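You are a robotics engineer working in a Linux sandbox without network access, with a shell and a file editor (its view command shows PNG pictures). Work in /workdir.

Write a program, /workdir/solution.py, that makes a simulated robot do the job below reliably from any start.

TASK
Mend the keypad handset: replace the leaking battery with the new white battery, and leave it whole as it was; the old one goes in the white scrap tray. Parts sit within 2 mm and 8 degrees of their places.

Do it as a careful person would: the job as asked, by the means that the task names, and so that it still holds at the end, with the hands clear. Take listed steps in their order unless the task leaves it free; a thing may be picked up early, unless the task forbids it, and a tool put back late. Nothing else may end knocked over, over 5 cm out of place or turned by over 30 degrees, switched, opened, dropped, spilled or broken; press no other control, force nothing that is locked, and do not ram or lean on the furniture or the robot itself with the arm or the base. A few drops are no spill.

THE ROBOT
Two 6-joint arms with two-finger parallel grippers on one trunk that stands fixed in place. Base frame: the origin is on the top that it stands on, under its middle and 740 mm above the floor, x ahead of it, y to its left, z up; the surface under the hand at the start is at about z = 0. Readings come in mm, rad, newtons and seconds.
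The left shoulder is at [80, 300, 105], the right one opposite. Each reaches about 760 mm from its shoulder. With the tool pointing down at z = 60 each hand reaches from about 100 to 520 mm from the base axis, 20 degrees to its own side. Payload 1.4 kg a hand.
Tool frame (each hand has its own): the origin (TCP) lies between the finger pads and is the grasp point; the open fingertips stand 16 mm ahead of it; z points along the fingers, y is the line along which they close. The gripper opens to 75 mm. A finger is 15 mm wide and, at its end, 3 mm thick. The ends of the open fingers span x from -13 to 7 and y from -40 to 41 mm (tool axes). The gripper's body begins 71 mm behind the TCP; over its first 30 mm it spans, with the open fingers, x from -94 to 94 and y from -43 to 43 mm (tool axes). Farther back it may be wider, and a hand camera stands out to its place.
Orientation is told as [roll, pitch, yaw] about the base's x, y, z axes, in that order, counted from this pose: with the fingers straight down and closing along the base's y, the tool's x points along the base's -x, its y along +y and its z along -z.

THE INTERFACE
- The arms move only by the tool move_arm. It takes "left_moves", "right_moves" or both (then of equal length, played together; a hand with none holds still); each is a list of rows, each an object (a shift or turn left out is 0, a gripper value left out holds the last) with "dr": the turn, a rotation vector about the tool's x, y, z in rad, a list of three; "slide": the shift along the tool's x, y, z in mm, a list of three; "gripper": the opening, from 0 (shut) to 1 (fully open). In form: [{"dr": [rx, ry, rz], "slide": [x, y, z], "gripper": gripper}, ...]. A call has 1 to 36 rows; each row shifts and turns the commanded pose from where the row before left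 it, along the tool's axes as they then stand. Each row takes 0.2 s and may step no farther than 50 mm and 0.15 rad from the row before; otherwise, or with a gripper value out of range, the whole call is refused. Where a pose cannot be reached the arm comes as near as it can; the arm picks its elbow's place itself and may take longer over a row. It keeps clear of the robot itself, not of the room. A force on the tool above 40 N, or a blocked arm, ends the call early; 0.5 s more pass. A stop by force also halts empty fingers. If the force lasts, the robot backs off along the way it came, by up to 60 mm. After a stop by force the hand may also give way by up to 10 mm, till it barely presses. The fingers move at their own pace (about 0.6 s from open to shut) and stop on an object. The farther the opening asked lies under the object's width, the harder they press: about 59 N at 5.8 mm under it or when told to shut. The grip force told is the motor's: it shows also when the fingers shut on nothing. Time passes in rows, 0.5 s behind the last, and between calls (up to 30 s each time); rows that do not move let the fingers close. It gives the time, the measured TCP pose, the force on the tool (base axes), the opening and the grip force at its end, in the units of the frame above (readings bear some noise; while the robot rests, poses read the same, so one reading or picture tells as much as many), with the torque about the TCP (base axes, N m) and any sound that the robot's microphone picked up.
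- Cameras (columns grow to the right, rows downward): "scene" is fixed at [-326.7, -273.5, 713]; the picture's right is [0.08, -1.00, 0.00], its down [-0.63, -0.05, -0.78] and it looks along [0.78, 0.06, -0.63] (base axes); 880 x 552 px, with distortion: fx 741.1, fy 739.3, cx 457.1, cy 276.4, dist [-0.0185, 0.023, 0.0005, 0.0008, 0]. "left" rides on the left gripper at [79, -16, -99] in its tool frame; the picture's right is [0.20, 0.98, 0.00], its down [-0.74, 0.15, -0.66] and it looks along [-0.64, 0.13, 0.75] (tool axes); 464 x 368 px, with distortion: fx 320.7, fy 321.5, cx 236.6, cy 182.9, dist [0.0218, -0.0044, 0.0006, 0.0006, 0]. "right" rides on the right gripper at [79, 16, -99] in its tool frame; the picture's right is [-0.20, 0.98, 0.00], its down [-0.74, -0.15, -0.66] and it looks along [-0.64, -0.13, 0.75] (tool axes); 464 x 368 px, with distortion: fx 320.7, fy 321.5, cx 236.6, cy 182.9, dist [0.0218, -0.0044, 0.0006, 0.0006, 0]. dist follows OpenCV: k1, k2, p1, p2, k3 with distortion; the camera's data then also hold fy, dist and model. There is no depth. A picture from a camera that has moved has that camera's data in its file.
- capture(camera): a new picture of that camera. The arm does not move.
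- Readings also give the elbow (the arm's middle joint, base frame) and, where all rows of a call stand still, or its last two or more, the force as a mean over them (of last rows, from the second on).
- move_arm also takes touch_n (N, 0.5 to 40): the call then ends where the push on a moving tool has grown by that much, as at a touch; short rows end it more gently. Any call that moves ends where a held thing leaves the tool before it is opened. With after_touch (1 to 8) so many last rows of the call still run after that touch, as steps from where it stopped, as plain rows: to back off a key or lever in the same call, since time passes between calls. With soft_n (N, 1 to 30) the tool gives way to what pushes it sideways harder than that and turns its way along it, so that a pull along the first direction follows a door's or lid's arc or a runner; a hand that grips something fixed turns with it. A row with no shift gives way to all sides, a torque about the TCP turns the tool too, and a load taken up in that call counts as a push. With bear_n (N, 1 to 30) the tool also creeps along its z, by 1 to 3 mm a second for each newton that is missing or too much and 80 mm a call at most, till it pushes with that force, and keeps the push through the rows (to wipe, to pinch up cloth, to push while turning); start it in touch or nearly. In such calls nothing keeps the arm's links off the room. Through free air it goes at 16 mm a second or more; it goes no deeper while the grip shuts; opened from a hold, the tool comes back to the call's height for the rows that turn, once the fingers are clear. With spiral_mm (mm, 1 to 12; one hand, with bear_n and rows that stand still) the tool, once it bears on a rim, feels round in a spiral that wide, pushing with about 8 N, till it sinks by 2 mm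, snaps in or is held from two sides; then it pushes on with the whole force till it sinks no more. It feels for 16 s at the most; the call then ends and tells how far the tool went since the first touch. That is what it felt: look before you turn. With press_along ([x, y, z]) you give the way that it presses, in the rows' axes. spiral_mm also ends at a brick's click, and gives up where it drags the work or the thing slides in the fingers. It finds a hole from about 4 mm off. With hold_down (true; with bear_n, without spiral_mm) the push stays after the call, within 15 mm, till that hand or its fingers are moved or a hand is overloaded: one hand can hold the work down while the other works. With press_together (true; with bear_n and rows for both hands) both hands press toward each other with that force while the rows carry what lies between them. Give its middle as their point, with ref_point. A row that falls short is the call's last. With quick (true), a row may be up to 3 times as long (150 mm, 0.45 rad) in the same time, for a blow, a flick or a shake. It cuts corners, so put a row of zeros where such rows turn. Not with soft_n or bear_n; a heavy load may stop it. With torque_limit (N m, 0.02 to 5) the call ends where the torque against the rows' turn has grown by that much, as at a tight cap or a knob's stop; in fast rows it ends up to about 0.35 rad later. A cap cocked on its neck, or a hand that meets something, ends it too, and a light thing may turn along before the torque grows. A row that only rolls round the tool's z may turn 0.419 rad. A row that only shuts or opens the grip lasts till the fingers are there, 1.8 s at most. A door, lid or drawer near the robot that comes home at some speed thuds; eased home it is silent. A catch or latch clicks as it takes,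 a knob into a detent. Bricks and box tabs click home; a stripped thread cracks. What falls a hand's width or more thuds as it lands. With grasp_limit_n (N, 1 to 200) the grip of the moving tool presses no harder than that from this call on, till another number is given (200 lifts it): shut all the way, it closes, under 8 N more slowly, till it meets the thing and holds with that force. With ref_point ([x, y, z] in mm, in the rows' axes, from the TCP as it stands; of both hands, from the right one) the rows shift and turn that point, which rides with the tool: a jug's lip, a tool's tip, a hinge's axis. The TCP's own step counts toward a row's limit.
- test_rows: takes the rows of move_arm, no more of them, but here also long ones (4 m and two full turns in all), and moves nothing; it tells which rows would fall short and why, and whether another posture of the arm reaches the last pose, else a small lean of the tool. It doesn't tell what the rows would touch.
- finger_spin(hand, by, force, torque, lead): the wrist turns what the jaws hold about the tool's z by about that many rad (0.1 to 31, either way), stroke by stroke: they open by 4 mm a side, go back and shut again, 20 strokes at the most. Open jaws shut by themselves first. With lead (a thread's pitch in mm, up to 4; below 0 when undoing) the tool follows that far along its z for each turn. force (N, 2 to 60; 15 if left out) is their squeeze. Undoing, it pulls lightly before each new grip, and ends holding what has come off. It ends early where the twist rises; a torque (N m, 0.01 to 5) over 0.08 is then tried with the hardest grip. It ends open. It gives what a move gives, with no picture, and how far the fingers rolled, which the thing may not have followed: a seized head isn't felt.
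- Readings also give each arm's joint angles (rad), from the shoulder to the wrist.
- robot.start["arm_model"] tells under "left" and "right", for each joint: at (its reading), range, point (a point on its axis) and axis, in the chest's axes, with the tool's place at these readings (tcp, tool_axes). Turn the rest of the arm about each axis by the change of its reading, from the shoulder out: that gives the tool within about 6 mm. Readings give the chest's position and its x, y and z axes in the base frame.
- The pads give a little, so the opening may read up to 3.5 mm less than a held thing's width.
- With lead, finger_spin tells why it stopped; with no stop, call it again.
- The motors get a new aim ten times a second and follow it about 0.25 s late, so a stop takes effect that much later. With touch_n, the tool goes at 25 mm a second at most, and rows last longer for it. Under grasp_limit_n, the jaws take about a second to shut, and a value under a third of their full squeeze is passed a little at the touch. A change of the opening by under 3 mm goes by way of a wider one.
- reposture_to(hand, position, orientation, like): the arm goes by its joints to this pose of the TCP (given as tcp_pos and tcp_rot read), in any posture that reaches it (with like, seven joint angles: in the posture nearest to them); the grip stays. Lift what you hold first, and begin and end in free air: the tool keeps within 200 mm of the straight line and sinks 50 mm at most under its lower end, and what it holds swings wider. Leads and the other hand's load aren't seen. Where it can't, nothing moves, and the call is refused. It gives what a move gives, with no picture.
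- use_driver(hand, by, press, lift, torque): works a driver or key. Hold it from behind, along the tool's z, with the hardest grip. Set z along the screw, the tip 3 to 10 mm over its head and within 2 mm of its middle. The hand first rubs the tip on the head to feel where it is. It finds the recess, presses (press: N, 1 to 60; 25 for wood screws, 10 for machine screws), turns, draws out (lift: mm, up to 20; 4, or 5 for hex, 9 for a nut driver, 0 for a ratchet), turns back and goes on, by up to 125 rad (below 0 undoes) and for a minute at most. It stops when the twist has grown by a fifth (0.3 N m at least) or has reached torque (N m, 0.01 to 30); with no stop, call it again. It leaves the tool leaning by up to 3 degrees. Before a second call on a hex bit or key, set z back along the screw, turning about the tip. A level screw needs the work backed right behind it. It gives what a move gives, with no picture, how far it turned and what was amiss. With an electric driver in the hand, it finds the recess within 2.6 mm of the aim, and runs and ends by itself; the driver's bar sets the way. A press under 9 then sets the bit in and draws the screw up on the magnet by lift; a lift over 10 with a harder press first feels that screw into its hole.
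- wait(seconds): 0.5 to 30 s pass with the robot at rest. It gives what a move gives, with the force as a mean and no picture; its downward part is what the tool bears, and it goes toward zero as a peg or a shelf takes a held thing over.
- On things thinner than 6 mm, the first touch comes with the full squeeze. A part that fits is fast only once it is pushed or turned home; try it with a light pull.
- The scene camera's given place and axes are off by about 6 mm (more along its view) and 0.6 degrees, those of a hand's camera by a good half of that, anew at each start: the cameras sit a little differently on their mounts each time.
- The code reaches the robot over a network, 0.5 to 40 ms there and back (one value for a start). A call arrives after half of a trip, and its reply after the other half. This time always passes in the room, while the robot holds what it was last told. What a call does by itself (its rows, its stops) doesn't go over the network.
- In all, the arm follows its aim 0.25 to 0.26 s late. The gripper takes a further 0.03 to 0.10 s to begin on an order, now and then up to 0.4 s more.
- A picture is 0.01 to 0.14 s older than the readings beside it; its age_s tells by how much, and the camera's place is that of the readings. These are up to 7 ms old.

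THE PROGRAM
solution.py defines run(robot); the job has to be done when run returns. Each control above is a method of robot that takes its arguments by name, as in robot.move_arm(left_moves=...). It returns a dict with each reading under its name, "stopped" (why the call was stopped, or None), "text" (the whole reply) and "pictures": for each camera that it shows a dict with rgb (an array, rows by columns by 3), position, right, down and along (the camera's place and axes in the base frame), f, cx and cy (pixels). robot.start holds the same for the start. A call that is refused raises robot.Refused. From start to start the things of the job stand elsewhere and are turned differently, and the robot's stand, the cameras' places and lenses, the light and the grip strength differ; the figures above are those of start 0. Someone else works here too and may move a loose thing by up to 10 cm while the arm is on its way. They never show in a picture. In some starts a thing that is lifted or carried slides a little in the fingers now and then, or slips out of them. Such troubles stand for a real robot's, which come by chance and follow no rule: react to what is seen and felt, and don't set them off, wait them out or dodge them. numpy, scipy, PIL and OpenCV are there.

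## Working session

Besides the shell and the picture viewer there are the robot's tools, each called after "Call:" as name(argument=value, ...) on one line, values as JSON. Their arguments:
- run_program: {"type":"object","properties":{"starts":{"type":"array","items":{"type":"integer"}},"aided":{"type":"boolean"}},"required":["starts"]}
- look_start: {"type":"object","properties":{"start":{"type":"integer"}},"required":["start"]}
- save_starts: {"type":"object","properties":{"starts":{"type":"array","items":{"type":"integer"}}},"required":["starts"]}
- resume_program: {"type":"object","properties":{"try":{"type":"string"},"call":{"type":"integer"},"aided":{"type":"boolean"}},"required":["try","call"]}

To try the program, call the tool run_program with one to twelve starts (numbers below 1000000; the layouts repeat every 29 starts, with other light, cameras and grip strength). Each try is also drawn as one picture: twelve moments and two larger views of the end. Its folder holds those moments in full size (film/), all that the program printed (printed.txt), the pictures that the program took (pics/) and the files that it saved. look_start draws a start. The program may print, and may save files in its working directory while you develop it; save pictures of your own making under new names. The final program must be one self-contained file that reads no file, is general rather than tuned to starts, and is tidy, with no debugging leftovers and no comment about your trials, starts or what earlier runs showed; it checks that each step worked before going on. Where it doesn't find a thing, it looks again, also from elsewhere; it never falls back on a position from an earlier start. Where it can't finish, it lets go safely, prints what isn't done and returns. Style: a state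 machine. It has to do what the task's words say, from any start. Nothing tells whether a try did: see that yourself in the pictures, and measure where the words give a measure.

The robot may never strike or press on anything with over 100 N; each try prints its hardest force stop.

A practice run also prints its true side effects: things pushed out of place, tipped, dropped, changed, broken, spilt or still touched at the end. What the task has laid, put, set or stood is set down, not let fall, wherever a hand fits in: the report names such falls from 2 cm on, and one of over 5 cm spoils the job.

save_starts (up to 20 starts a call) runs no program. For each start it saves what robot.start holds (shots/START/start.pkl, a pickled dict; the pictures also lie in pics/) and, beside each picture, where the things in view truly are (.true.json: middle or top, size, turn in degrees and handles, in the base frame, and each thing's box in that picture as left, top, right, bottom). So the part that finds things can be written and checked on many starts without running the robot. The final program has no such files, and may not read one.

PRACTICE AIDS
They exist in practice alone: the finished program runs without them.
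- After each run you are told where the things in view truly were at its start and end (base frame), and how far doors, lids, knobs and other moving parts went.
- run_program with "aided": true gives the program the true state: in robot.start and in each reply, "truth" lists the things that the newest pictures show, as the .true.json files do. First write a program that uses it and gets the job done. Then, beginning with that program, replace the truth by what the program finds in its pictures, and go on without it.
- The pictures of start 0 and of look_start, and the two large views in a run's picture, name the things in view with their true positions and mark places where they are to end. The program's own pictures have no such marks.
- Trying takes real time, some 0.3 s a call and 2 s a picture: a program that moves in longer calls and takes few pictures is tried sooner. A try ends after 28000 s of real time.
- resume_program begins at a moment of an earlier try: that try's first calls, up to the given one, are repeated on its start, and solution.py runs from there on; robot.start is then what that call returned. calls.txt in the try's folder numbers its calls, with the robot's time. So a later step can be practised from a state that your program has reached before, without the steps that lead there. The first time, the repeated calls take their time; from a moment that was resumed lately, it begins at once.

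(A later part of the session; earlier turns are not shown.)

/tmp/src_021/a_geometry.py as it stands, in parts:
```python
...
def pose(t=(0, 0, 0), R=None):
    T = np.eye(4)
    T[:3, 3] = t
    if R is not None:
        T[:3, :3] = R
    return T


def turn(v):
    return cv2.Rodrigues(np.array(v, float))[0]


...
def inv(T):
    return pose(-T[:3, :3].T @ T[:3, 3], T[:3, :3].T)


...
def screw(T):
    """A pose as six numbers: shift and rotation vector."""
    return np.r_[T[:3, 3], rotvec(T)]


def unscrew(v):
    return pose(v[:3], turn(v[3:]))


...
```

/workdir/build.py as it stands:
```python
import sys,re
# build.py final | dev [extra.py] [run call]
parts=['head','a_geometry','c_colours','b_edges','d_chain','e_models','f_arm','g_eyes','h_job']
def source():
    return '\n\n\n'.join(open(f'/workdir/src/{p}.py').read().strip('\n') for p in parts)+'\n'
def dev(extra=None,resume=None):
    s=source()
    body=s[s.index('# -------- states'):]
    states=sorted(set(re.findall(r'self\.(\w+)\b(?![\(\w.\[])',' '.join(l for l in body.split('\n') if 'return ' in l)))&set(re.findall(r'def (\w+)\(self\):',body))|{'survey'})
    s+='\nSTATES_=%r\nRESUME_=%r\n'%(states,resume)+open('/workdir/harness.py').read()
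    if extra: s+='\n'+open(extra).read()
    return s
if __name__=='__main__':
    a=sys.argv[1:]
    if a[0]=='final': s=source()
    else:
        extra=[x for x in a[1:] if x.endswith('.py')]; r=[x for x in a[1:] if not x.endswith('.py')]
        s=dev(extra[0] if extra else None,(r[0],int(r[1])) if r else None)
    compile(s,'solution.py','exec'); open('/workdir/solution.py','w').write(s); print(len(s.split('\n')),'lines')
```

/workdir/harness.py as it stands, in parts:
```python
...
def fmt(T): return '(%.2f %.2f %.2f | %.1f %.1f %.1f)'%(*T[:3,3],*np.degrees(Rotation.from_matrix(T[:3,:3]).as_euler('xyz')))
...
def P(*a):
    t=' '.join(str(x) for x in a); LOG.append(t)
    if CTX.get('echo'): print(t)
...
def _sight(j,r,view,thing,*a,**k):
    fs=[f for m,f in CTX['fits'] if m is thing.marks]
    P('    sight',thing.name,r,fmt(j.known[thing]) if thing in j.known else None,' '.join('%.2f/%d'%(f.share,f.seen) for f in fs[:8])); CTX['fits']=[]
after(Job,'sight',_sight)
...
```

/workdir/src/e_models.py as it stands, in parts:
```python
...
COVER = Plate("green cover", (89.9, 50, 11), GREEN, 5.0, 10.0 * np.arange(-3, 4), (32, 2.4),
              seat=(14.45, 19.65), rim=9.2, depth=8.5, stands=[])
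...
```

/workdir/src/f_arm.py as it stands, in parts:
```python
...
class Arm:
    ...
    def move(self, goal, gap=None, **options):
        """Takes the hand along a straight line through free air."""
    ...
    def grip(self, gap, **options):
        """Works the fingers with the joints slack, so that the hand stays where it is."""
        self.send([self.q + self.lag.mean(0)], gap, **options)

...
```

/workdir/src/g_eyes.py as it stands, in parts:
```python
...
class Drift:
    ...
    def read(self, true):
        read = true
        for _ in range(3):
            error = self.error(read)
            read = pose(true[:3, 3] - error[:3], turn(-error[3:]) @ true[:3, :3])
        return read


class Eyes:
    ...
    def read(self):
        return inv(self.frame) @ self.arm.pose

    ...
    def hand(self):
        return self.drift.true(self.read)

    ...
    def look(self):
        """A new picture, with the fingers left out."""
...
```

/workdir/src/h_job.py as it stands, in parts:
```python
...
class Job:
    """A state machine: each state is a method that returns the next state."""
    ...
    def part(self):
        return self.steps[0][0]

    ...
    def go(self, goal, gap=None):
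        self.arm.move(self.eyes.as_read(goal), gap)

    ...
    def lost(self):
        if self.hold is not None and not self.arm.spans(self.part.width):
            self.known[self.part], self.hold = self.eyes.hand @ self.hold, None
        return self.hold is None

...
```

Call:
run_program(starts=[52,53,54,55,56,57,58,59,60,61,62,63])

```text
start 52: the program ran to its end; ended at 191 s after 172 calls; force stops 0; side effects: none; picture: runs/030_start52/film.png
truly, at the start (base frame, mm): new white battery middle [220.0, -240.0, 19.0], turned 0.0 degrees; green battery cover middle [375.0, -160.0, 23.0], turned 0.0 degrees; scrap top [510.0, -160.0, 13.0], turned 0.0 degrees; red work board middle [360.0, -180.0, 8.0], turned 0.0 degrees; keypad handset middle [360.0, -160.0, 19.0], turned 0.0 degrees; white scrap tray middle [510.0, -160.0, 19.0], turned 0.0 degrees; battery change leaflet middle [282.0, 122.0, 133.0], turned 2.0 degrees; yellow polishing cloth middle [789.0, 108.0, 16.0]
truly, at the end (base frame, mm): green battery cover middle [375.0, -160.0, 23.0], turned 0.0 degrees; leaking battery middle [512.0, -160.0, 16.0], turned 0.0 degrees; scrap top [510.0, -160.0, 13.0], turned 0.0 degrees; white scrap tray middle [510.0, -160.0, 19.0], turned 0.0 degrees; keypad handset middle [360.0, -160.0, 19.0], turned 0.0 degrees; red work board middle [360.0, -180.0, 8.0], turned 0.0 degrees; battery change leaflet middle [282.0, 122.0, 133.0], turned 2.0 degrees; yellow polishing cloth middle [789.0, 108.0, 16.0]
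calls 172 pics 69 real 466 t 191.3 states 49 grasps 6

start 53: the program ran to its end; ended at 201 s after 183 calls; force stops 0; side effects: none; picture: runs/030_start53/film.png
truly, at the start (base frame, mm): new white battery middle [220.0, -240.0, 19.0], turned 0.0 degrees; green battery cover middle [375.0, -160.0, 23.0], turned 0.0 degrees; scrap top [510.0, -160.0, 13.0], turned 0.0 degrees; red work board middle [360.0, -180.0, 8.0], turned 0.0 degrees; battery change leaflet middle [334.0, 150.0, 133.0], turned 1.0 degrees; keypad handset middle [360.0, -160.0, 19.0], turned 0.0 degrees; white scrap tray middle [510.0, -160.0, 19.0], turned 0.0 degrees; yellow polishing cloth middle [789.0, 108.0, 16.0]
truly, at the end (base frame, mm): green battery cover middle [374.0, -160.0, 23.0], turned 0.0 degrees; leaking battery middle [510.0, -160.0, 16.0], turned 0.0 degrees; scrap top [510.0, -160.0, 13.0], turned 0.0 degrees; white scrap tray middle [510.0, -160.0, 19.0], turned 0.0 degrees; battery change leaflet middle [334.0, 150.0, 133.0], turned 1.0 degrees; keypad handset middle [360.0, -160.0, 19.0], turned 0.0 degrees; red work board middle [360.0, -180.0, 8.0], turned 0.0 degrees; yellow polishing cloth middle [789.0, 108.0, 16.0]
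calls 183 pics 72 real 492 t 200.9 states 51 grasps 6

start 54: the program ran to its end; ended at 231 s after 203 calls; force stops 0; side effects: none; picture: runs/030_start54/film.png
truly, at the start (base frame, mm): new white battery middle [220.0, -240.0, 19.0], turned 0.0 degrees; green battery cover middle [375.0, -160.0, 23.0], turned 0.0 degrees; scrap top [510.0, -160.0, 13.0], turned 0.0 degrees; red work board middle [360.0, -180.0, 8.0], turned 0.0 degrees; keypad handset middle [360.0, -160.0, 19.0], turned 0.0 degrees; battery change leaflet middle [334.0, 115.0, 133.0], turned -3.0 degrees; white scrap tray middle [510.0, -160.0, 19.0], turned 0.0 degrees; yellow polishing cloth middle [789.0, 108.0, 16.0]
truly, at the end (base frame, mm): green battery cover middle [375.0, -160.0, 23.0], turned 0.0 degrees; leaking battery middle [511.0, -158.0, 16.0], turned -1.0 degrees; scrap top [510.0, -160.0, 13.0], turned 0.0 degrees; white scrap tray middle [510.0, -160.0, 19.0], turned 0.0 degrees; keypad handset middle [360.0, -160.0, 19.0], turned 0.0 degrees; red work board middle [360.0, -180.0, 8.0], turned 0.0 degrees; battery change leaflet middle [334.0, 115.0, 133.0], turned -3.0 degrees; yellow polishing cloth middle [789.0, 108.0, 16.0]
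calls 203 pics 82 real 536 t 231.2 states 53 grasps 6

start 55: the program ran to its end; ended at 198 s after 183 calls; force stops 0; side effects: none; picture: runs/030_start55/film.png
truly, at the start (base frame, mm): new white battery middle [220.0, -240.0, 19.0], turned 0.0 degrees; green battery cover middle [375.0, -160.0, 23.0], turned 0.0 degrees; scrap top [510.0, -160.0, 13.0], turned 0.0 degrees; red work board middle [360.0, -180.0, 8.0], turned 0.0 degrees; keypad handset middle [360.0, -160.0, 19.0], turned 0.0 degrees; battery change leaflet middle [327.0, 133.0, 133.0], turned 8.0 degrees; white scrap tray middle [510.0, -160.0, 19.0], turned 0.0 degrees; yellow polishing cloth middle [789.0, 108.0, 16.0]
truly, at the end (base frame, mm): green battery cover middle [375.0, -160.0, 23.0], turned 0.0 degrees; leaking battery middle [510.0, -160.0, 16.0], turned -1.0 degrees; scrap top [510.0, -160.0, 13.0], turned 0.0 degrees; white scrap tray middle [510.0, -160.0, 19.0], turned 0.0 degrees; keypad handset middle [360.0, -160.0, 19.0], turned 0.0 degrees; red work board middle [360.0, -180.0, 8.0], turned 0.0 degrees; battery change leaflet middle [327.0, 133.0, 133.0], turned 8.0 degrees; yellow polishing cloth middle [789.0, 108.0, 16.0]
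calls 183 pics 72 real 478 t 198.3 states 51 grasps 6

start 56: the program ran to its end; ended at 190 s after 176 calls; force stops 0; side effects: none; picture: runs/030_start56/film.png
truly, at the start (base frame, mm): new white battery middle [220.0, -240.0, 19.0], turned 0.0 degrees; green battery cover middle [375.0, -160.0, 23.0], turned 0.0 degrees; scrap top [510.0, -160.0, 13.0], turned 0.0 degrees; battery change leaflet middle [419.0, 162.0, 133.0], turned 15.0 degrees; red work board middle [360.0, -180.0, 8.0], turned 0.0 degrees; keypad handset middle [360.0, -160.0, 19.0], turned 0.0 degrees; white scrap tray middle [510.0, -160.0, 19.0], turned 0.0 degrees; yellow polishing cloth middle [789.0, 108.0, 16.0]
truly, at the end (base frame, mm): green battery cover middle [375.0, -160.0, 23.0], turned 0.0 degrees; leaking battery middle [510.0, -160.0, 16.0], turned 0.0 degrees; scrap top [510.0, -160.0, 13.0], turned 0.0 degrees; white scrap tray middle [510.0, -160.0, 19.0], turned 0.0 degrees; battery change leaflet middle [419.0, 162.0, 133.0], turned 15.0 degrees; keypad handset middle [360.0, -160.0, 19.0], turned 0.0 degrees; red work board middle [360.0, -180.0, 8.0], turned 0.0 degrees; yellow polishing cloth middle [789.0, 108.0, 16.0]
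calls 176 pics 69 real 466 t 190.1 states 51 grasps 6

start 57: the program ran to its end; ended at 215 s after 194 calls; force stops 0; side effects: none; picture: runs/030_start57/film.png
truly, at the start (base frame, mm): new white battery middle [220.0, -240.0, 19.0], turned 0.0 degrees; green battery cover middle [375.0, -160.0, 23.0], turned 0.0 degrees; scrap top [510.0, -160.0, 13.0], turned 0.0 degrees; red work board middle [360.0, -180.0, 8.0], turned 0.0 degrees; keypad handset middle [360.0, -160.0, 19.0], turned 0.0 degrees; battery change leaflet middle [419.0, 144.0, 133.0], turned -13.0 degrees; white scrap tray middle [510.0, -160.0, 19.0], turned 0.0 degrees
truly, at the end (base frame, mm): green battery cover middle [374.0, -160.0, 23.0], turned 0.0 degrees; leaking battery middle [509.0, -161.0, 16.0], turned 0.0 degrees; scrap top [510.0, -160.0, 13.0], turned 0.0 degrees; white scrap tray middle [510.0, -160.0, 19.0], turned 0.0 degrees; keypad handset middle [360.0, -160.0, 19.0], turned 0.0 degrees; red work board middle [360.0, -180.0, 8.0], turned 0.0 degrees; battery change leaflet middle [419.0, 144.0, 133.0], turned -13.0 degrees; yellow polishing cloth middle [789.0, 108.0, 16.0]
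calls 194 pics 77 real 515 t 214.9 states 51 grasps 6

start 58: the program ran to its end; ended at 208 s after 192 calls; force stops 0; side effects: none; picture: runs/030_start58/film.png
truly, at the start (base frame, mm): new white battery middle [220.0, -240.0, 19.0], turned 0.0 degrees; green battery cover middle [375.0, -160.0, 23.0], turned 0.0 degrees; scrap top [510.0, -160.0, 13.0], turned 0.0 degrees; red work board middle [360.0, -180.0, 8.0], turned 0.0 degrees; keypad handset middle [360.0, -160.0, 19.0], turned 0.0 degrees; battery change leaflet middle [376.0, 128.0, 133.0], turned -10.0 degrees; white scrap tray middle [510.0, -160.0, 19.0], turned 0.0 degrees; yellow polishing cloth middle [789.0, 108.0, 16.0]
truly, at the end (base frame, mm): green battery cover middle [374.0, -160.0, 23.0], turned 1.0 degrees; leaking battery middle [510.0, -161.0, 16.0], turned 0.0 degrees; scrap top [510.0, -160.0, 13.0], turned 0.0 degrees; white scrap tray middle [510.0, -160.0, 19.0], turned 0.0 degrees; keypad handset middle [360.0, -160.0, 19.0], turned 0.0 degrees; battery change leaflet middle [376.0, 128.0, 133.0], turned -10.0 degrees; red work board middle [360.0, -180.0, 8.0], turned 0.0 degrees; yellow polishing cloth middle [789.0, 108.0, 16.0]
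calls 192 pics 77 real 507 t 207.9 states 51 grasps 6

start 59: the program ran to its end; ended at 194 s after 178 calls; force stops 0; side effects: none; picture: runs/030_start59/film.png
truly, at the start (base frame, mm): new white battery middle [220.0, -240.0, 19.0], turned 0.0 degrees; green battery cover middle [375.0, -160.0, 23.0], turned 0.0 degrees; scrap top [510.0, -160.0, 13.0], turned 0.0 degrees; red work board middle [360.0, -180.0, 8.0], turned 0.0 degrees; keypad handset middle [360.0, -160.0, 19.0], turned 0.0 degrees; white scrap tray middle [510.0, -160.0, 19.0], turned 0.0 degrees; battery change leaflet middle [295.0, 110.0, 133.0], turned 3.0 degrees
truly, at the end (base frame, mm): green battery cover middle [375.0, -160.0, 23.0], turned 0.0 degrees; leaking battery middle [510.0, -163.0, 16.0], turned 0.0 degrees; scrap top [510.0, -163.0, 13.0], turned 0.0 degrees; white scrap tray middle [510.0, -163.0, 19.0], turned 0.0 degrees; keypad handset middle [360.0, -160.0, 19.0], turned 0.0 degrees; red work board middle [360.0, -180.0, 8.0], turned 0.0 degrees; battery change leaflet middle [295.0, 110.0, 133.0], turned 3.0 degrees; yellow polishing cloth middle [789.0, 108.0, 16.0]
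calls 178 pics 72 real 488 t 193.9 states 49 grasps 6

start 60: the program ran to its end; ended at 223 s after 196 calls; force stops 0; side effects: none; picture: runs/030_start60/film.png
truly, at the start (base frame, mm): new white battery middle [220.0, -240.0, 19.0], turned 0.0 degrees; green battery cover middle [375.0, -160.0, 23.0], turned 0.0 degrees; scrap top [510.0, -160.0, 13.0], turned 0.0 degrees; battery change leaflet middle [404.0, 148.0, 133.0], turned 0.0 degrees; red work board middle [360.0, -180.0, 8.0], turned 0.0 degrees; keypad handset middle [360.0, -160.0, 19.0], turned 0.0 degrees; white scrap tray middle [510.0, -160.0, 19.0], turned 0.0 degrees; yellow polishing cloth middle [789.0, 108.0, 16.0]
truly, at the end (base frame, mm): green battery cover middle [374.0, -160.0, 23.0], turned 0.0 degrees; leaking battery middle [512.0, -161.0, 16.0], turned 0.0 degrees; scrap top [510.0, -161.0, 13.0], turned 0.0 degrees; white scrap tray middle [510.0, -161.0, 19.0], turned 0.0 degrees; battery change leaflet middle [404.0, 148.0, 133.0], turned 0.0 degrees; keypad handset middle [360.0, -160.0, 19.0], turned 0.0 degrees; red work board middle [360.0, -180.0, 8.0], turned 0.0 degrees; yellow polishing cloth middle [789.0, 108.0, 16.0]
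calls 196 pics 79 real 522 t 222.5 states 51 grasps 6

start 61: the program ran to its end; ended at 194 s after 176 calls; force stops 0; side effects: none; picture: runs/030_start61/film.png
truly, at the start (base frame, mm): new white battery middle [220.0, -240.0, 19.0], turned 0.0 degrees; green battery cover middle [375.0, -160.0, 23.0], turned 0.0 degrees; scrap top [510.0, -160.0, 13.0], turned 0.0 degrees; battery change leaflet middle [395.0, 154.0, 133.0], turned -8.0 degrees; red work board middle [360.0, -180.0, 8.0], turned 0.0 degrees; keypad handset middle [360.0, -160.0, 19.0], turned 0.0 degrees; white scrap tray middle [510.0, -160.0, 19.0], turned 0.0 degrees; yellow polishing cloth middle [789.0, 108.0, 16.0]
truly, at the end (base frame, mm): green battery cover middle [374.0, -160.0, 23.0], turned 0.0 degrees; leaking battery middle [510.0, -160.0, 16.0], turned -1.0 degrees; scrap top [510.0, -160.0, 13.0], turned 0.0 degrees; white scrap tray middle [510.0, -160.0, 19.0], turned 0.0 degrees; battery change leaflet middle [395.0, 154.0, 133.0], turned -8.0 degrees; keypad handset middle [360.0, -160.0, 19.0], turned 0.0 degrees; red work board middle [360.0, -180.0, 8.0], turned 0.0 degrees; yellow polishing cloth middle [789.0, 108.0, 16.0]
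calls 176 pics 69 real 472 t 193.7 states 51 grasps 6

start 62: the program ran to its end; ended at 210 s after 190 calls; force stops 0; side effects: none; picture: runs/030_start62/film.png
truly, at the start (base frame, mm): new white battery middle [220.0, -240.0, 19.0], turned 0.0 degrees; green battery cover middle [375.0, -160.0, 23.0], turned 0.0 degrees; scrap top [510.0, -160.0, 13.0], turned 0.0 degrees; red work board middle [360.0, -180.0, 8.0], turned 0.0 degrees; keypad handset middle [360.0, -160.0, 19.0], turned 0.0 degrees; white scrap tray middle [510.0, -160.0, 19.0], turned 0.0 degrees; battery change leaflet middle [318.0, 117.0, 133.0], turned -6.0 degrees; yellow polishing cloth middle [789.0, 108.0, 16.0]
truly, at the end (base frame, mm): green battery cover middle [375.0, -160.0, 23.0], turned 0.0 degrees; leaking battery middle [510.0, -160.0, 16.0], turned 0.0 degrees; scrap top [510.0, -160.0, 13.0], turned 0.0 degrees; white scrap tray middle [510.0, -160.0, 19.0], turned 0.0 degrees; keypad handset middle [360.0, -160.0, 19.0], turned 0.0 degrees; red work board middle [360.0, -180.0, 8.0], turned 0.0 degrees; battery change leaflet middle [318.0, 117.0, 133.0], turned -6.0 degrees; yellow polishing cloth middle [789.0, 108.0, 16.0]
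calls 190 pics 76 real 493 t 210.2 states 51 grasps 6

start 63: the program ran to its end; ended at 247 s after 235 calls; force stops 0; side effects: none; picture: runs/030_start63/film.png
truly, at the start (base frame, mm): new white battery middle [220.0, -240.0, 19.0], turned 0.0 degrees; green battery cover middle [375.0, -160.0, 23.0], turned 0.0 degrees; scrap top [510.0, -160.0, 13.0], turned 0.0 degrees; battery change leaflet middle [384.0, 164.0, 133.0], turned 4.0 degrees; red work board middle [360.0, -180.0, 8.0], turned 0.0 degrees; keypad handset middle [360.0, -160.0, 19.0], turned 0.0 degrees; white scrap tray middle [510.0, -160.0, 19.0], turned 0.0 degrees; yellow polishing cloth middle [789.0, 108.0, 16.0]
truly, at the end (base frame, mm): green battery cover middle [374.0, -160.0, 23.0], turned 0.0 degrees; leaking battery middle [512.0, -160.0, 16.0], turned 0.0 degrees; scrap top [510.0, -160.0, 13.0], turned 0.0 degrees; white scrap tray middle [510.0, -160.0, 19.0], turned 0.0 degrees; battery change leaflet middle [384.0, 164.0, 133.0], turned 4.0 degrees; keypad handset middle [360.0, -160.0, 19.0], turned 1.0 degrees; red work board middle [360.0, -180.0, 8.0], turned 0.0 degrees; yellow polishing cloth middle [789.0, 108.0, 16.0]
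calls 235 pics 90 real 550 t 246.8 states 67 grasps 8
```

```bash
cd /workdir; python ev.py '030_*'
```

```text
030_start52  gre-A:SviGulcdi yel-A:iGulcdi lea-S:iGlcdi new-H:iGlcaeoi yel-H:iGlcaeoiPi gre-H:iGlcaeoi lea-S:i X | unplaced 0
030_start53  gre-A:SviGulcdi yel-A:iGulcdi lea-S:iGlcdi new-H:iGlcaeoi yel-H:iGlcaeoiPi gre-H:iGlcaeoiPi lea-S:i X | unplaced 0
030_start54  gre-A:SviGulcdi yel-A:iGulcdi lea-S:iGlcdi new-H:iGlcaeaeoi yel-H:iGlcaeoiPi gre-H:iGlcaeoiPi lea-S:i X | unplaced 0
030_start55  gre-A:SviGulcdi yel-A:iGulcdi lea-S:iGlcdi new-H:iGlcaeoi yel-H:iGlcaeoiPi gre-H:iGlcaeoiPi lea-S:i X | unplaced 0
030_start56  gre-A:SviGulcdi yel-A:iGulcdi lea-S:iGlcdi new-H:iGlcaeoi yel-H:iGlcaeoiPi gre-H:iGlcaeoiPi lea-S:i X | unplaced 0
030_start57  gre-A:SviGulcdi yel-A:iGulcdi lea-S:iGlcdi new-H:iGlcaeoi yel-H:iGlcaeoiPi gre-H:iGlcaeoiPi lea-S:i X | unplaced 0
030_start58  gre-A:SviGulcdi yel-A:iGulcdi lea-S:iGlcdi new-H:iGlcaeoi yel-H:iGlcaeoiPi gre-H:iGlcaeoiPi lea-S:i X | unplaced 0
       #83 SLID [1.3, -0.3, -1.7, 0.1, -0.6, -0.1]
030_start59  gre-A:SviGulcdi yel-A:iGulcdi lea-S:iGlcdi new-H:iGlcaeoi yel-H:iGlcaeoiPi gre-H:iGlcaeoi lea-S:i X | unplaced 0
030_start60  gre-A:SviGulcdi yel-A:iGulcdi lea-S:iGlcdi new-H:iGlcaeoi yel-H:iGlcaeoiPi gre-H:iGlcaeoiPi lea-S:i X | unplaced 0
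030_start61  gre-A:SviGulcdi yel-A:iGulcdi lea-S:iGlcdi new-H:iGlcaeoi yel-H:iGlcaeoiPi gre-H:iGlcaeoiPi lea-S:i X | unplaced 0
030_start62  gre-A:SviGulcdi yel-A:iGulcdi lea-S:iGlcdi new-H:iGlcaeoi yel-H:iGlcaeoiPi gre-H:iGlcaeoiPi lea-S:i X | unplaced 0
030_start63  gre-A:SviGulcdi yel-A:iGulcdi lea-S:iGlcdi new-H:iGlcaeoi yel-H:iGlcaeoiGulcaeoiGulcaeoiPi gre-H:iGlcaeoiPi lea-S:i X | unplaced 0
       #201 green cover MOVED -51.1 -16.0 to -37 -96 11 -1°
```

```bash
cd /workdir && cat > xs.py <<'E'
# saboteur: drops and slides
SAB=dict(drop=0.45,slide=0.0,most=2)
_bring=Job.bring
def _sbring(j,goal):
    if 'dice' not in CTX:
        CTX['dice']=np.random.default_rng(int(abs(sum(CTX['rec'].start['right_tcp_pos'])*1000))+CTX.get('offset',0)+SAB.get('seed',0)); CTX['done']=Counter()
    dice=CTX['dice']; st=CTX['path'][-1]; key=(j.part.name,j.aim)
    if st=='carry' and CTX['done'][key]<1 and sum(CTX['done'].values())<SAB['most'] and dice.random()<SAB['drop']/(1 if j.part is COVER else 1.5):
        CTX['done'][key]+=1
        a=j.eyes.hand; b=goal@inv(j.hold); f=dice.random()
        j.go(a@unscrew(screw(inv(a)@b)*f))
        if dice.random()<0.5: j.arm.move(j.arm.pose@pose((0,0,0),turn(dice.normal(0,1,3)*(0.05,0.08,0.15))))
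        j.arm.grip(j.part.width+12); j.arm.grip(0); j.arm.grip(0)
        P('      >> SABOTAGE drop',j.part.name,fmt(j.eyes.hand@j.hold))
        return None if j.lost() else j.look()
    return _bring(j,goal)
Job.bring=_sbring
E
python build.py dev xs.py; python - <<'E'
import re
p='/workdir/harness.py'; s=open(p).read()
s=s.replace("""    P('    sight',thing.name,r,""","""    tr=[t for t in CTX['rec'].log[-1][2].get('truth',[]) if isinstance(t,dict) and t.get('name','').split()[-1]==thing.name.split()[-1] and (t['name'][0]==thing.name[0] or 'tray' in t['name'])]
    if tr and 'centre' in tr[0] and (not r or tr[0].get('tilt',0)>2): P('    truth',np.array(tr[0]['centre'])-(360,-160,9.3),tr[0].get('yaw'),tr[0].get('tilt'))
    P('    sight',thing.name,r,""")
open(p,'w').write(s)
E
python build.py dev xs.py
```

```text
1451 lines
1453 lines
```

Call:
run_program(starts=[64,65,66,67,68,69,70,71,72,73,74,75], aided=true)

```text
start 64: the program ran to its end; ended at 240 s after 220 calls; force stops 0; side effects: none; picture: runs/031_start64/film.png
truly, at the start (base frame, mm): new white battery middle [220.0, -240.0, 19.0], turned 0.0 degrees; green battery cover middle [375.0, -160.0, 23.0], turned 0.0 degrees; scrap top [510.0, -160.0, 13.0], turned 0.0 degrees; red work board middle [360.0, -180.0, 8.0], turned 0.0 degrees; battery change leaflet middle [405.0, 168.0, 133.0], turned -6.0 degrees; keypad handset middle [360.0, -160.0, 19.0], turned 0.0 degrees; white scrap tray middle [510.0, -160.0, 19.0], turned 0.0 degrees
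truly, at the end (base frame, mm): green battery cover middle [375.0, -160.0, 23.0], turned 0.0 degrees; leaking battery middle [512.0, -161.0, 16.0], turned 0.0 degrees; scrap top [510.0, -160.0, 13.0], turned 0.0 degrees; white scrap tray middle [510.0, -160.0, 19.0], turned 0.0 degrees; battery change leaflet middle [405.0, 168.0, 133.0], turned -6.0 degrees; keypad handset middle [360.0, -160.0, 19.0], turned 0.0 degrees; red work board middle [360.0, -180.0, 8.0], turned 0.0 degrees; yellow polishing cloth middle [789.0, 108.0, 16.0]
calls 220 pics 86 real 643 t 240.1 states 59 grasps 8

start 65: the program ran to its end; ended at 363 s after 287 calls; force stops 0; side effects: none; picture: runs/031_start65/film.png
truly, at the start (base frame, mm): new white battery middle [220.0, -240.0, 19.0], turned 0.0 degrees; green battery cover middle [375.0, -160.0, 23.0], turned 0.0 degrees; scrap top [510.0, -160.0, 13.0], turned 0.0 degrees; red work board middle [360.0, -180.0, 8.0], turned 0.0 degrees; keypad handset middle [360.0, -160.0, 19.0], turned 0.0 degrees; battery change leaflet middle [411.0, 123.0, 133.0], turned -6.0 degrees; white scrap tray middle [510.0, -160.0, 19.0], turned 0.0 degrees; yellow polishing cloth middle [789.0, 108.0, 16.0]
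truly, at the end (base frame, mm): new white battery middle [220.0, -240.0, 19.0], turned 0.0 degrees; yellow sealing lid middle [219.0, -150.0, 18.0], turned 0.0 degrees; green battery cover middle [375.0, -240.0, 15.0], turned 0.0 degrees; leaking battery middle [345.0, -213.0, 23.0], turned 14.0 degrees; scrap top [510.0, -160.0, 13.0], turned 0.0 degrees; white scrap tray middle [510.0, -160.0, 19.0], turned 0.0 degrees; keypad handset middle [360.0, -160.0, 19.0], turned 0.0 degrees; battery change leaflet middle [411.0, 123.0, 133.0], turned -6.0 degrees; red work board middle [360.0, -180.0, 8.0], turned 0.0 degrees; yellow polishing cloth middle [789.0, 108.0, 16.0]
Stopped: the leaking battery could not be put in the scrap tray. Not done: leaking battery put in the scrap tray, new battery fitted, yellow lid fitted, green cover fitted.
calls 287 pics 120 real 834 t 362.9 states 45 grasps 14

start 66: the program ran to its end; ended at 253 s after 246 calls; force stops 0; side effects: none; picture: runs/031_start66/film.png
truly, at the start (base frame, mm): new white battery middle [220.0, -240.0, 19.0], turned 0.0 degrees; green battery cover middle [375.0, -160.0, 23.0], turned 0.0 degrees; scrap top [510.0, -160.0, 13.0], turned 0.0 degrees; battery change leaflet middle [380.0, 169.0, 133.0], turned 2.0 degrees; red work board middle [360.0, -180.0, 8.0], turned 0.0 degrees; keypad handset middle [360.0, -160.0, 19.0], turned 0.0 degrees; white scrap tray middle [510.0, -160.0, 19.0], turned 0.0 degrees; yellow polishing cloth middle [789.0, 108.0, 16.0]
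truly, at the end (base frame, mm): green battery cover middle [375.0, -160.0, 23.0], turned 0.0 degrees; leaking battery middle [516.0, -193.0, 16.0], turned 0.0 degrees; scrap top [510.0, -162.0, 13.0], turned 0.0 degrees; white scrap tray middle [510.0, -162.0, 19.0], turned 0.0 degrees; battery change leaflet middle [380.0, 169.0, 133.0], turned 2.0 degrees; keypad handset middle [360.0, -160.0, 19.0], turned 0.0 degrees; red work board middle [360.0, -180.0, 8.0], turned 0.0 degrees; yellow polishing cloth middle [789.0, 108.0, 16.0]
calls 246 pics 94 real 664 t 253.4 states 67 grasps 9

start 67: the program ran to its end; ended at 263 s after 212 calls; force stops 0; side effects: none; picture: runs/031_start67/film.png
truly, at the start (base frame, mm): new white battery middle [220.0, -240.0, 19.0], turned 0.0 degrees; green battery cover middle [375.0, -160.0, 23.0], turned 0.0 degrees; scrap top [510.0, -160.0, 13.0], turned 0.0 degrees; battery change leaflet middle [398.0, 142.0, 133.0], turned -6.0 degrees; red work board middle [360.0, -180.0, 8.0], turned 0.0 degrees; keypad handset middle [360.0, -160.0, 19.0], turned 0.0 degrees; white scrap tray middle [510.0, -160.0, 19.0], turned 0.0 degrees
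truly, at the end (base frame, mm): green battery cover middle [374.0, -160.0, 23.0], turned 0.0 degrees; leaking battery middle [509.0, -158.0, 16.0], turned 0.0 degrees; scrap top [510.0, -160.0, 13.0], turned 0.0 degrees; white scrap tray middle [510.0, -160.0, 19.0], turned 0.0 degrees; battery change leaflet middle [398.0, 142.0, 133.0], turned -6.0 degrees; keypad handset middle [360.0, -160.0, 19.0], turned 0.0 degrees; red work board middle [360.0, -180.0, 8.0], turned 0.0 degrees; yellow polishing cloth middle [789.0, 108.0, 16.0]
calls 212 pics 86 real 671 t 263.2 states 55 grasps 7

start 68: the program ran to its end; ended at 277 s after 273 calls; force stops 0; side effects: none; picture: runs/031_start68/film.png
truly, at the start (base frame, mm): new white battery middle [220.0, -240.0, 19.0], turned 0.0 degrees; green battery cover middle [375.0, -160.0, 23.0], turned 0.0 degrees; scrap top [348.0, -280.0, 13.0], turned -56.0 degrees; white scrap tray middle [348.0, -280.0, 19.0], turned -56.0 degrees; red work board middle [360.0, -180.0, 8.0], turned 0.0 degrees; keypad handset middle [360.0, -160.0, 19.0], turned 0.0 degrees; battery change leaflet middle [328.0, 133.0, 133.0], turned 5.0 degrees; yellow polishing cloth middle [789.0, 108.0, 16.0]
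truly, at the end (base frame, mm): new white battery middle [374.0, -160.0, 20.0], turned -1.0 degrees; yellow sealing lid middle [318.0, -159.0, 31.0], turned 7.0 degrees; green battery cover middle [479.0, -234.0, 15.0], turned 0.0 degrees; leaking battery middle [348.0, -282.0, 16.0], turned 0.0 degrees; scrap top [348.0, -280.0, 13.0], turned -56.0 degrees; keypad handset middle [360.0, -160.0, 19.0], turned 0.0 degrees; red work board middle [360.0, -180.0, 8.0], turned 0.0 degrees; white scrap tray middle [348.0, -280.0, 19.0], turned -56.0 degrees; battery change leaflet middle [328.0, 133.0, 133.0], turned 5.0 degrees; yellow polishing cloth middle [789.0, 108.0, 16.0]
Stopped: the yellow lid could not be fitted. Not done: yellow lid fitted, green cover fitted, leaking battery put in the scrap tray.
calls 273 pics 96 real 685 t 276.7 states 59 grasps 16

start 69: the program ran to its end; ended at 214 s after 193 calls; force stops 0; side effects: none; picture: runs/031_start69/film.png
truly, at the start (base frame, mm): new white battery middle [220.0, -240.0, 19.0], turned 0.0 degrees; green battery cover middle [375.0, -160.0, 23.0], turned 0.0 degrees; scrap top [510.0, -160.0, 13.0], turned 0.0 degrees; red work board middle [360.0, -180.0, 8.0], turned 0.0 degrees; keypad handset middle [360.0, -160.0, 19.0], turned 0.0 degrees; battery change leaflet middle [365.0, 125.0, 133.0], turned -7.0 degrees; white scrap tray middle [510.0, -160.0, 19.0], turned 0.0 degrees; yellow polishing cloth middle [789.0, 108.0, 16.0]
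truly, at the end (base frame, mm): green battery cover middle [374.0, -160.0, 23.0], turned 0.0 degrees; leaking battery middle [511.0, -160.0, 16.0], turned 0.0 degrees; scrap top [510.0, -160.0, 13.0], turned 0.0 degrees; white scrap tray middle [510.0, -160.0, 19.0], turned 0.0 degrees; keypad handset middle [360.0, -160.0, 19.0], turned 0.0 degrees; red work board middle [360.0, -180.0, 8.0], turned 0.0 degrees; battery change leaflet middle [365.0, 125.0, 133.0], turned -7.0 degrees; yellow polishing cloth middle [789.0, 108.0, 16.0]
calls 193 pics 77 real 566 t 214.3 states 51 grasps 6

start 70: the program ran to its end; ended at 223 s after 200 calls; force stops 0; side effects: none; picture: runs/031_start70/film.png
truly, at the start (base frame, mm): new white battery middle [220.0, -240.0, 19.0], turned 0.0 degrees; green battery cover middle [375.0, -160.0, 23.0], turned 0.0 degrees; scrap top [510.0, -160.0, 13.0], turned 0.0 degrees; red work board middle [360.0, -180.0, 8.0], turned 0.0 degrees; keypad handset middle [360.0, -160.0, 19.0], turned 0.0 degrees; battery change leaflet middle [358.0, 117.0, 133.0], turned 3.0 degrees; white scrap tray middle [510.0, -160.0, 19.0], turned 0.0 degrees
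truly, at the end (base frame, mm): green battery cover middle [374.0, -160.0, 23.0], turned 0.0 degrees; leaking battery middle [509.0, -159.0, 16.0], turned 0.0 degrees; scrap top [510.0, -160.0, 13.0], turned 0.0 degrees; white scrap tray middle [510.0, -160.0, 19.0], turned 0.0 degrees; keypad handset middle [360.0, -160.0, 19.0], turned 0.0 degrees; red work board middle [360.0, -180.0, 8.0], turned 0.0 degrees; battery change leaflet middle [358.0, 117.0, 133.0], turned 3.0 degrees; yellow polishing cloth middle [789.0, 108.0, 16.0]
calls 200 pics 78 real 585 t 223.3 states 55 grasps 7

start 71: the program ran to its end; ended at 232 s after 222 calls; force stops 0; side effects: none; picture: runs/031_start71/film.png
truly, at the start (base frame, mm): new white battery middle [220.0, -240.0, 19.0], turned 0.0 degrees; green battery cover middle [375.0, -160.0, 23.0], turned 0.0 degrees; scrap top [357.0, -278.0, 13.0], turned -159.0 degrees; white scrap tray middle [357.0, -278.0, 19.0], turned -159.0 degrees; battery change leaflet middle [342.0, 159.0, 133.0], turned 4.0 degrees; red work board middle [360.0, -180.0, 8.0], turned 0.0 degrees; keypad handset middle [360.0, -160.0, 19.0], turned 0.0 degrees; grey work board middle [625.0, 70.0, -156.0], turned 0.0 degrees; yellow polishing cloth middle [789.0, 108.0, 16.0]
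truly, at the end (base frame, mm): green battery cover middle [374.0, -160.0, 23.0], turned 0.0 degrees; leaking battery middle [358.0, -273.0, 16.0], turned 0.0 degrees; scrap top [357.0, -274.0, 13.0], turned -159.0 degrees; white scrap tray middle [357.0, -274.0, 19.0], turned -159.0 degrees; battery change leaflet middle [342.0, 159.0, 133.0], turned 4.0 degrees; red work board middle [360.0, -180.0, 8.0], turned 0.0 degrees; keypad handset middle [360.0, -160.0, 19.0], turned 0.0 degrees; grey work board middle [625.0, 70.0, -156.0], turned 0.0 degrees; yellow polishing cloth middle [789.0, 108.0, 16.0]
calls 222 pics 86 real 600 t 232.0 states 59 grasps 8

start 72: the program ran to its end; ended at 250 s after 227 calls; force stops 0; side effects: none; picture: runs/031_start72/film.png
truly, at the start (base frame, mm): new white battery middle [220.0, -240.0, 19.0], turned 0.0 degrees; green battery cover middle [375.0, -160.0, 23.0], turned 0.0 degrees; scrap top [510.0, -160.0, 13.0], turned 0.0 degrees; battery change leaflet middle [361.0, 148.0, 133.0], turned -10.0 degrees; red work board middle [360.0, -180.0, 8.0], turned 0.0 degrees; keypad handset middle [360.0, -160.0, 19.0], turned 0.0 degrees; white scrap tray middle [510.0, -160.0, 19.0], turned 0.0 degrees; yellow polishing cloth middle [789.0, 108.0, 16.0]
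truly, at the end (base frame, mm): green battery cover middle [375.0, -160.0, 23.0], turned 0.0 degrees; leaking battery middle [511.0, -160.0, 16.0], turned 0.0 degrees; scrap top [510.0, -160.0, 13.0], turned 0.0 degrees; white scrap tray middle [510.0, -160.0, 19.0], turned 0.0 degrees; battery change leaflet middle [361.0, 148.0, 133.0], turned -10.0 degrees; keypad handset middle [360.0, -160.0, 19.0], turned 0.0 degrees; red work board middle [360.0, -180.0, 8.0], turned 0.0 degrees; yellow polishing cloth middle [789.0, 108.0, 16.0]
calls 227 pics 89 real 643 t 250.3 states 59 grasps 8

start 73: the program ran to its end; ended at 291 s after 275 calls; force stops 0; side effects: none; picture: runs/031_start73/film.png
truly, at the start (base frame, mm): new white battery middle [220.0, -240.0, 19.0], turned 0.0 degrees; green battery cover middle [375.0, -160.0, 23.0], turned 0.0 degrees; scrap top [510.0, -160.0, 13.0], turned 0.0 degrees; red work board middle [360.0, -180.0, 8.0], turned 0.0 degrees; keypad handset middle [360.0, -160.0, 19.0], turned 0.0 degrees; battery change leaflet middle [378.0, 130.0, 133.0], turned 3.0 degrees; white scrap tray middle [510.0, -160.0, 19.0], turned 0.0 degrees
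truly, at the end (base frame, mm): new white battery middle [220.0, -240.0, 19.0], turned 0.0 degrees; yellow sealing lid middle [219.0, -150.0, 18.0], turned 0.0 degrees; green battery cover middle [374.0, -240.0, 15.0], turned 0.0 degrees; leaking battery middle [436.0, -120.0, 12.0], turned -16.0 degrees; scrap top [510.0, -160.0, 13.0], turned 0.0 degrees; keypad handset middle [360.0, -160.0, 19.0], turned 0.0 degrees; white scrap tray middle [510.0, -160.0, 19.0], turned 0.0 degrees; red work board middle [360.0, -180.0, 8.0], turned 0.0 degrees; battery change leaflet middle [378.0, 130.0, 133.0], turned 3.0 degrees; yellow polishing cloth middle [789.0, 108.0, 16.0]
Stopped: the leaking battery could not be put in the scrap tray. Not done: leaking battery put in the scrap tray, new battery fitted, yellow lid fitted, green cover fitted.
calls 275 pics 112 real 759 t 291.1 states 44 grasps 14

start 74: the program ran to its end; ended at 260 s after 234 calls; force stops 0; side effects: none; picture: runs/031_start74/film.png
truly, at the start (base frame, mm): new white battery middle [220.0, -240.0, 19.0], turned 0.0 degrees; green battery cover middle [375.0, -160.0, 23.0], turned 0.0 degrees; scrap top [510.0, -160.0, 13.0], turned 0.0 degrees; red work board middle [360.0, -180.0, 8.0], turned 0.0 degrees; keypad handset middle [360.0, -160.0, 19.0], turned 0.0 degrees; battery change leaflet middle [343.0, 115.0, 133.0], turned 6.0 degrees; white scrap tray middle [510.0, -160.0, 19.0], turned 0.0 degrees; grey work board middle [625.0, 70.0, -156.0], turned 0.0 degrees; yellow polishing cloth middle [789.0, 108.0, 16.0]
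truly, at the end (base frame, mm): green battery cover middle [375.0, -160.0, 23.0], turned 0.0 degrees; leaking battery middle [515.0, -159.0, 16.0], turned -2.0 degrees; scrap top [510.0, -160.0, 13.0], turned 0.0 degrees; white scrap tray middle [510.0, -160.0, 19.0], turned 0.0 degrees; keypad handset middle [360.0, -160.0, 19.0], turned 0.0 degrees; red work board middle [360.0, -180.0, 8.0], turned 0.0 degrees; battery change leaflet middle [343.0, 115.0, 133.0], turned 6.0 degrees; grey work board middle [625.0, 70.0, -156.0], turned 0.0 degrees; yellow polishing cloth middle [789.0, 108.0, 16.0]
calls 234 pics 91 real 650 t 260.1 states 62 grasps 8

start 75: the program ran to its end; ended at 284 s after 272 calls; force stops 0; side effects: none; picture: runs/031_start75/film.png
truly, at the start (base frame, mm): new white battery middle [220.0, -240.0, 19.0], turned 0.0 degrees; green battery cover middle [375.0, -160.0, 23.0], turned 0.0 degrees; scrap top [510.0, -160.0, 13.0], turned 0.0 degrees; battery change leaflet middle [387.0, 139.0, 133.0], turned 11.0 degrees; red work board middle [360.0, -180.0, 8.0], turned 0.0 degrees; keypad handset middle [360.0, -160.0, 19.0], turned 0.0 degrees; white scrap tray middle [510.0, -160.0, 19.0], turned 0.0 degrees
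truly, at the end (base frame, mm): green battery cover middle [375.0, -160.0, 23.0], turned 0.0 degrees; leaking battery middle [508.0, -160.0, 16.0], turned 0.0 degrees; scrap top [510.0, -160.0, 13.0], turned 0.0 degrees; white scrap tray middle [510.0, -160.0, 19.0], turned 0.0 degrees; battery change leaflet middle [387.0, 139.0, 133.0], turned 11.0 degrees; keypad handset middle [360.0, -160.0, 19.0], turned 0.0 degrees; red work board middle [360.0, -180.0, 8.0], turned 0.0 degrees; yellow polishing cloth middle [789.0, 108.0, 16.0]
calls 272 pics 99 real 705 t 283.8 states 75 grasps 13
```

```bash
cd /workdir; python ev.py '031_*' | grep -v "SLID .1\.[0-9], -0" | cut -c1-250
```

```text
031_start64  gre-A:SviGulciGlcdi yel-A:iGulciGlcdi lea-S:iGlcdi new-H:iGlcaeoi yel-H:iGlcaeoiPi gre-H:iGlcaeoiPi lea-S:i X | unplaced 0
       #29 SABOTAGE drop green cover (12.15 -11.37 40.19 | 0.3 -0.2 0.1)
       #74 SABOTAGE drop yellow lid (-123.18 7.80 37.44 | 0.4 0.3 0.1)
031_start65  gre-A:SviGulcdi yel-A:iGulcdi lea-S:iGlciGliGliGiGiGiGiGiGiGiGiGiX | unplaced 0
       #78 SABOTAGE drop leaking battery (-12.00 -40.05 36.98 | -0.4 0.4 0.4)
       #95 scrap tray MOVED 261.9 206.5 to 149 -0 21 -0°
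       #163 leaking battery MOVED -0.8 -5.0 to -13 -47 16 12°
       #284 leaking battery MOVED -2.1 -6.2 to -15 -52 17 14°
031_start66  gre-A:SviGulcdi yel-A:iGulcdi lea-S:iGlcdi new-H:iGlciGlcaeoi yel-H:iGlciGlcaeoiGulcaeoiPi gre-H:iGlcaeoiPi lea-S:i X | unplaced 0
       #108 SABOTAGE drop new battery (-80.99 -50.45 37.07 | -0.7 0.9 -1.1)
       #148 SABOTAGE drop yellow lid (-135.09 10.95 36.82 | 1.2 -5.8 9.5)
       #243 leaking battery MOVED 5.6 -29.4 to 156 -33 10 0°
031_start67  gre-A:SviGulcdi yel-A:iGulcdi lea-S:iGlcdi new-H:iGlcaeoi yel-H:iGlcaeoiPi gre-H:iGlciGlcaeoiPi lea-S:i X | unplaced 0
       #170 SABOTAGE drop green cover (13.58 -18.60 43.34 | -0.1 -0.2 0.6)
031_start68  gre-A:SviGulciGlcdi yel-A:iGulcdi lea-S:iGlcdi new-H:iGlcaeoi yel-H:iGlciGiGiGiGiGiGiGiGiGiGiX | unplaced 0
       #32 SABOTAGE drop green cover (44.99 -18.13 41.79 | -0.3 -0.4 -0.3)
       #50 SLID [-0.0, -0.0, -2.4, 0.0, -0.9, 0.0]
       #102 SLID [0.3, -0.1, -1.7, -0.7, -3.0, -0.2]
       #148 SABOTAGE drop yellow lid (-39.26 -1.01 37.46 | -0.7 11.4 7.2)
031_start69  gre-A:SviGulcdi yel-A:iGulcdi lea-S:iGlcdi new-H:iGlcaeoi yel-H:iGlcaeoiPi gre-H:iGlcaeoiPi lea-S:i X | unplaced 0
       #107 SLID [-0.5, 0.1, -3.9, 0.2, 0.0, 0.0]
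031_start70  gre-A:SviGulcdi yel-A:iGulciGlcdi lea-S:iGlcdi new-H:iGlcaeoi yel-H:iGlcaeoiPi gre-H:iGlcaeoiPi lea-S:i X | unplaced 0
       #54 SABOTAGE drop yellow lid (-41.56 5.42 37.26 | -5.5 0.6 -13.6)
031_start71  gre-A:SviGulcdi yel-A:iGulcdi lea-S:iGlciGlcdi new-H:iGlciGlcaeoi yel-H:iGlcaeoiPi gre-H:iGlcaeoiPi lea-S:i X | unplaced 0
       #81 SABOTAGE drop leaking battery (4.22 -64.82 35.21 | -3.7 4.7 9.1)
       #107 scrap tray MOVED -0.1 4.4 to -3 -113 19 21°
       #117 SABOTAGE drop new battery (-137.26 -78.78 38.52 | 2.6 -6.9 10.7)
031_start72  gre-A:SviGulcdi yel-A:iGulcdi lea-S:iGlcdi new-H:iGlciGlcaeoi yel-H:iGlciGlcaeoiPi gre-H:iGlcaeoiPi lea-S:i X | unplaced 0
       #103 SABOTAGE drop new battery (-78.03 -49.66 40.08 | -1.6 0.8 -1.2)
       #148 SABOTAGE drop yellow lid (-132.46 9.69 39.24 | -0.3 -6.1 9.4)
       #187 green cover MOVED -64.1 -53.2 to -49 -135 11 -1°
031_start73  gre-A:SviGulcdi yel-A:iGulcdi lea-S:iGlciGiGiGiGiGiGiGiGliGiGiGiX | unplaced 0
       #75 SABOTAGE drop leaking battery (49.29 0.56 35.28 | 4.5 1.4 -16.3)
       #106 leaking battery MOVED 2.9 9.4 to 71 14 15 -22°
       #127 leaking battery MOVED 3.7 23.7 to 75 37 6 -14°
031_start74  gre-A:SviGulcdi yel-A:iGulci lea-S:iGlciGlcdi new-H:iGlcaeoi yel-H:iGlcaeoiGulcaeoiPi gre-H:iGlcaeoiPi lea-S:i X | unplaced 0
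       #60 SABOTAGE drop yellow lid (-135.81 8.04 37.91 | 0.1 0.1 0.1)
       #77 SABOTAGE drop leaking battery (77.99 1.32 40.01 | -0.1 -0.5 -0.4)
031_start75  gre-A:SviGulcdi yel-A:iGulciGiGiGiGiGlcdi lea-S:iGlciGlcdi new-H:iGlcaeoi yel-H:iGlcaeoiGulcaeoiPi gre-H:iGlcaeoiPi lea-S:i X | unplaced 0
       #52 SABOTAGE drop yellow lid (3.69 0.68 38.11 | 0.1 -0.1 0.3)
       #135 SABOTAGE drop leaking battery (26.06 2.05 36.98 | -0.5 0.8 0.2)
       #154 SLID [2.0, -0.6, -2.9, -0.4, -1.6, -0.2]
```

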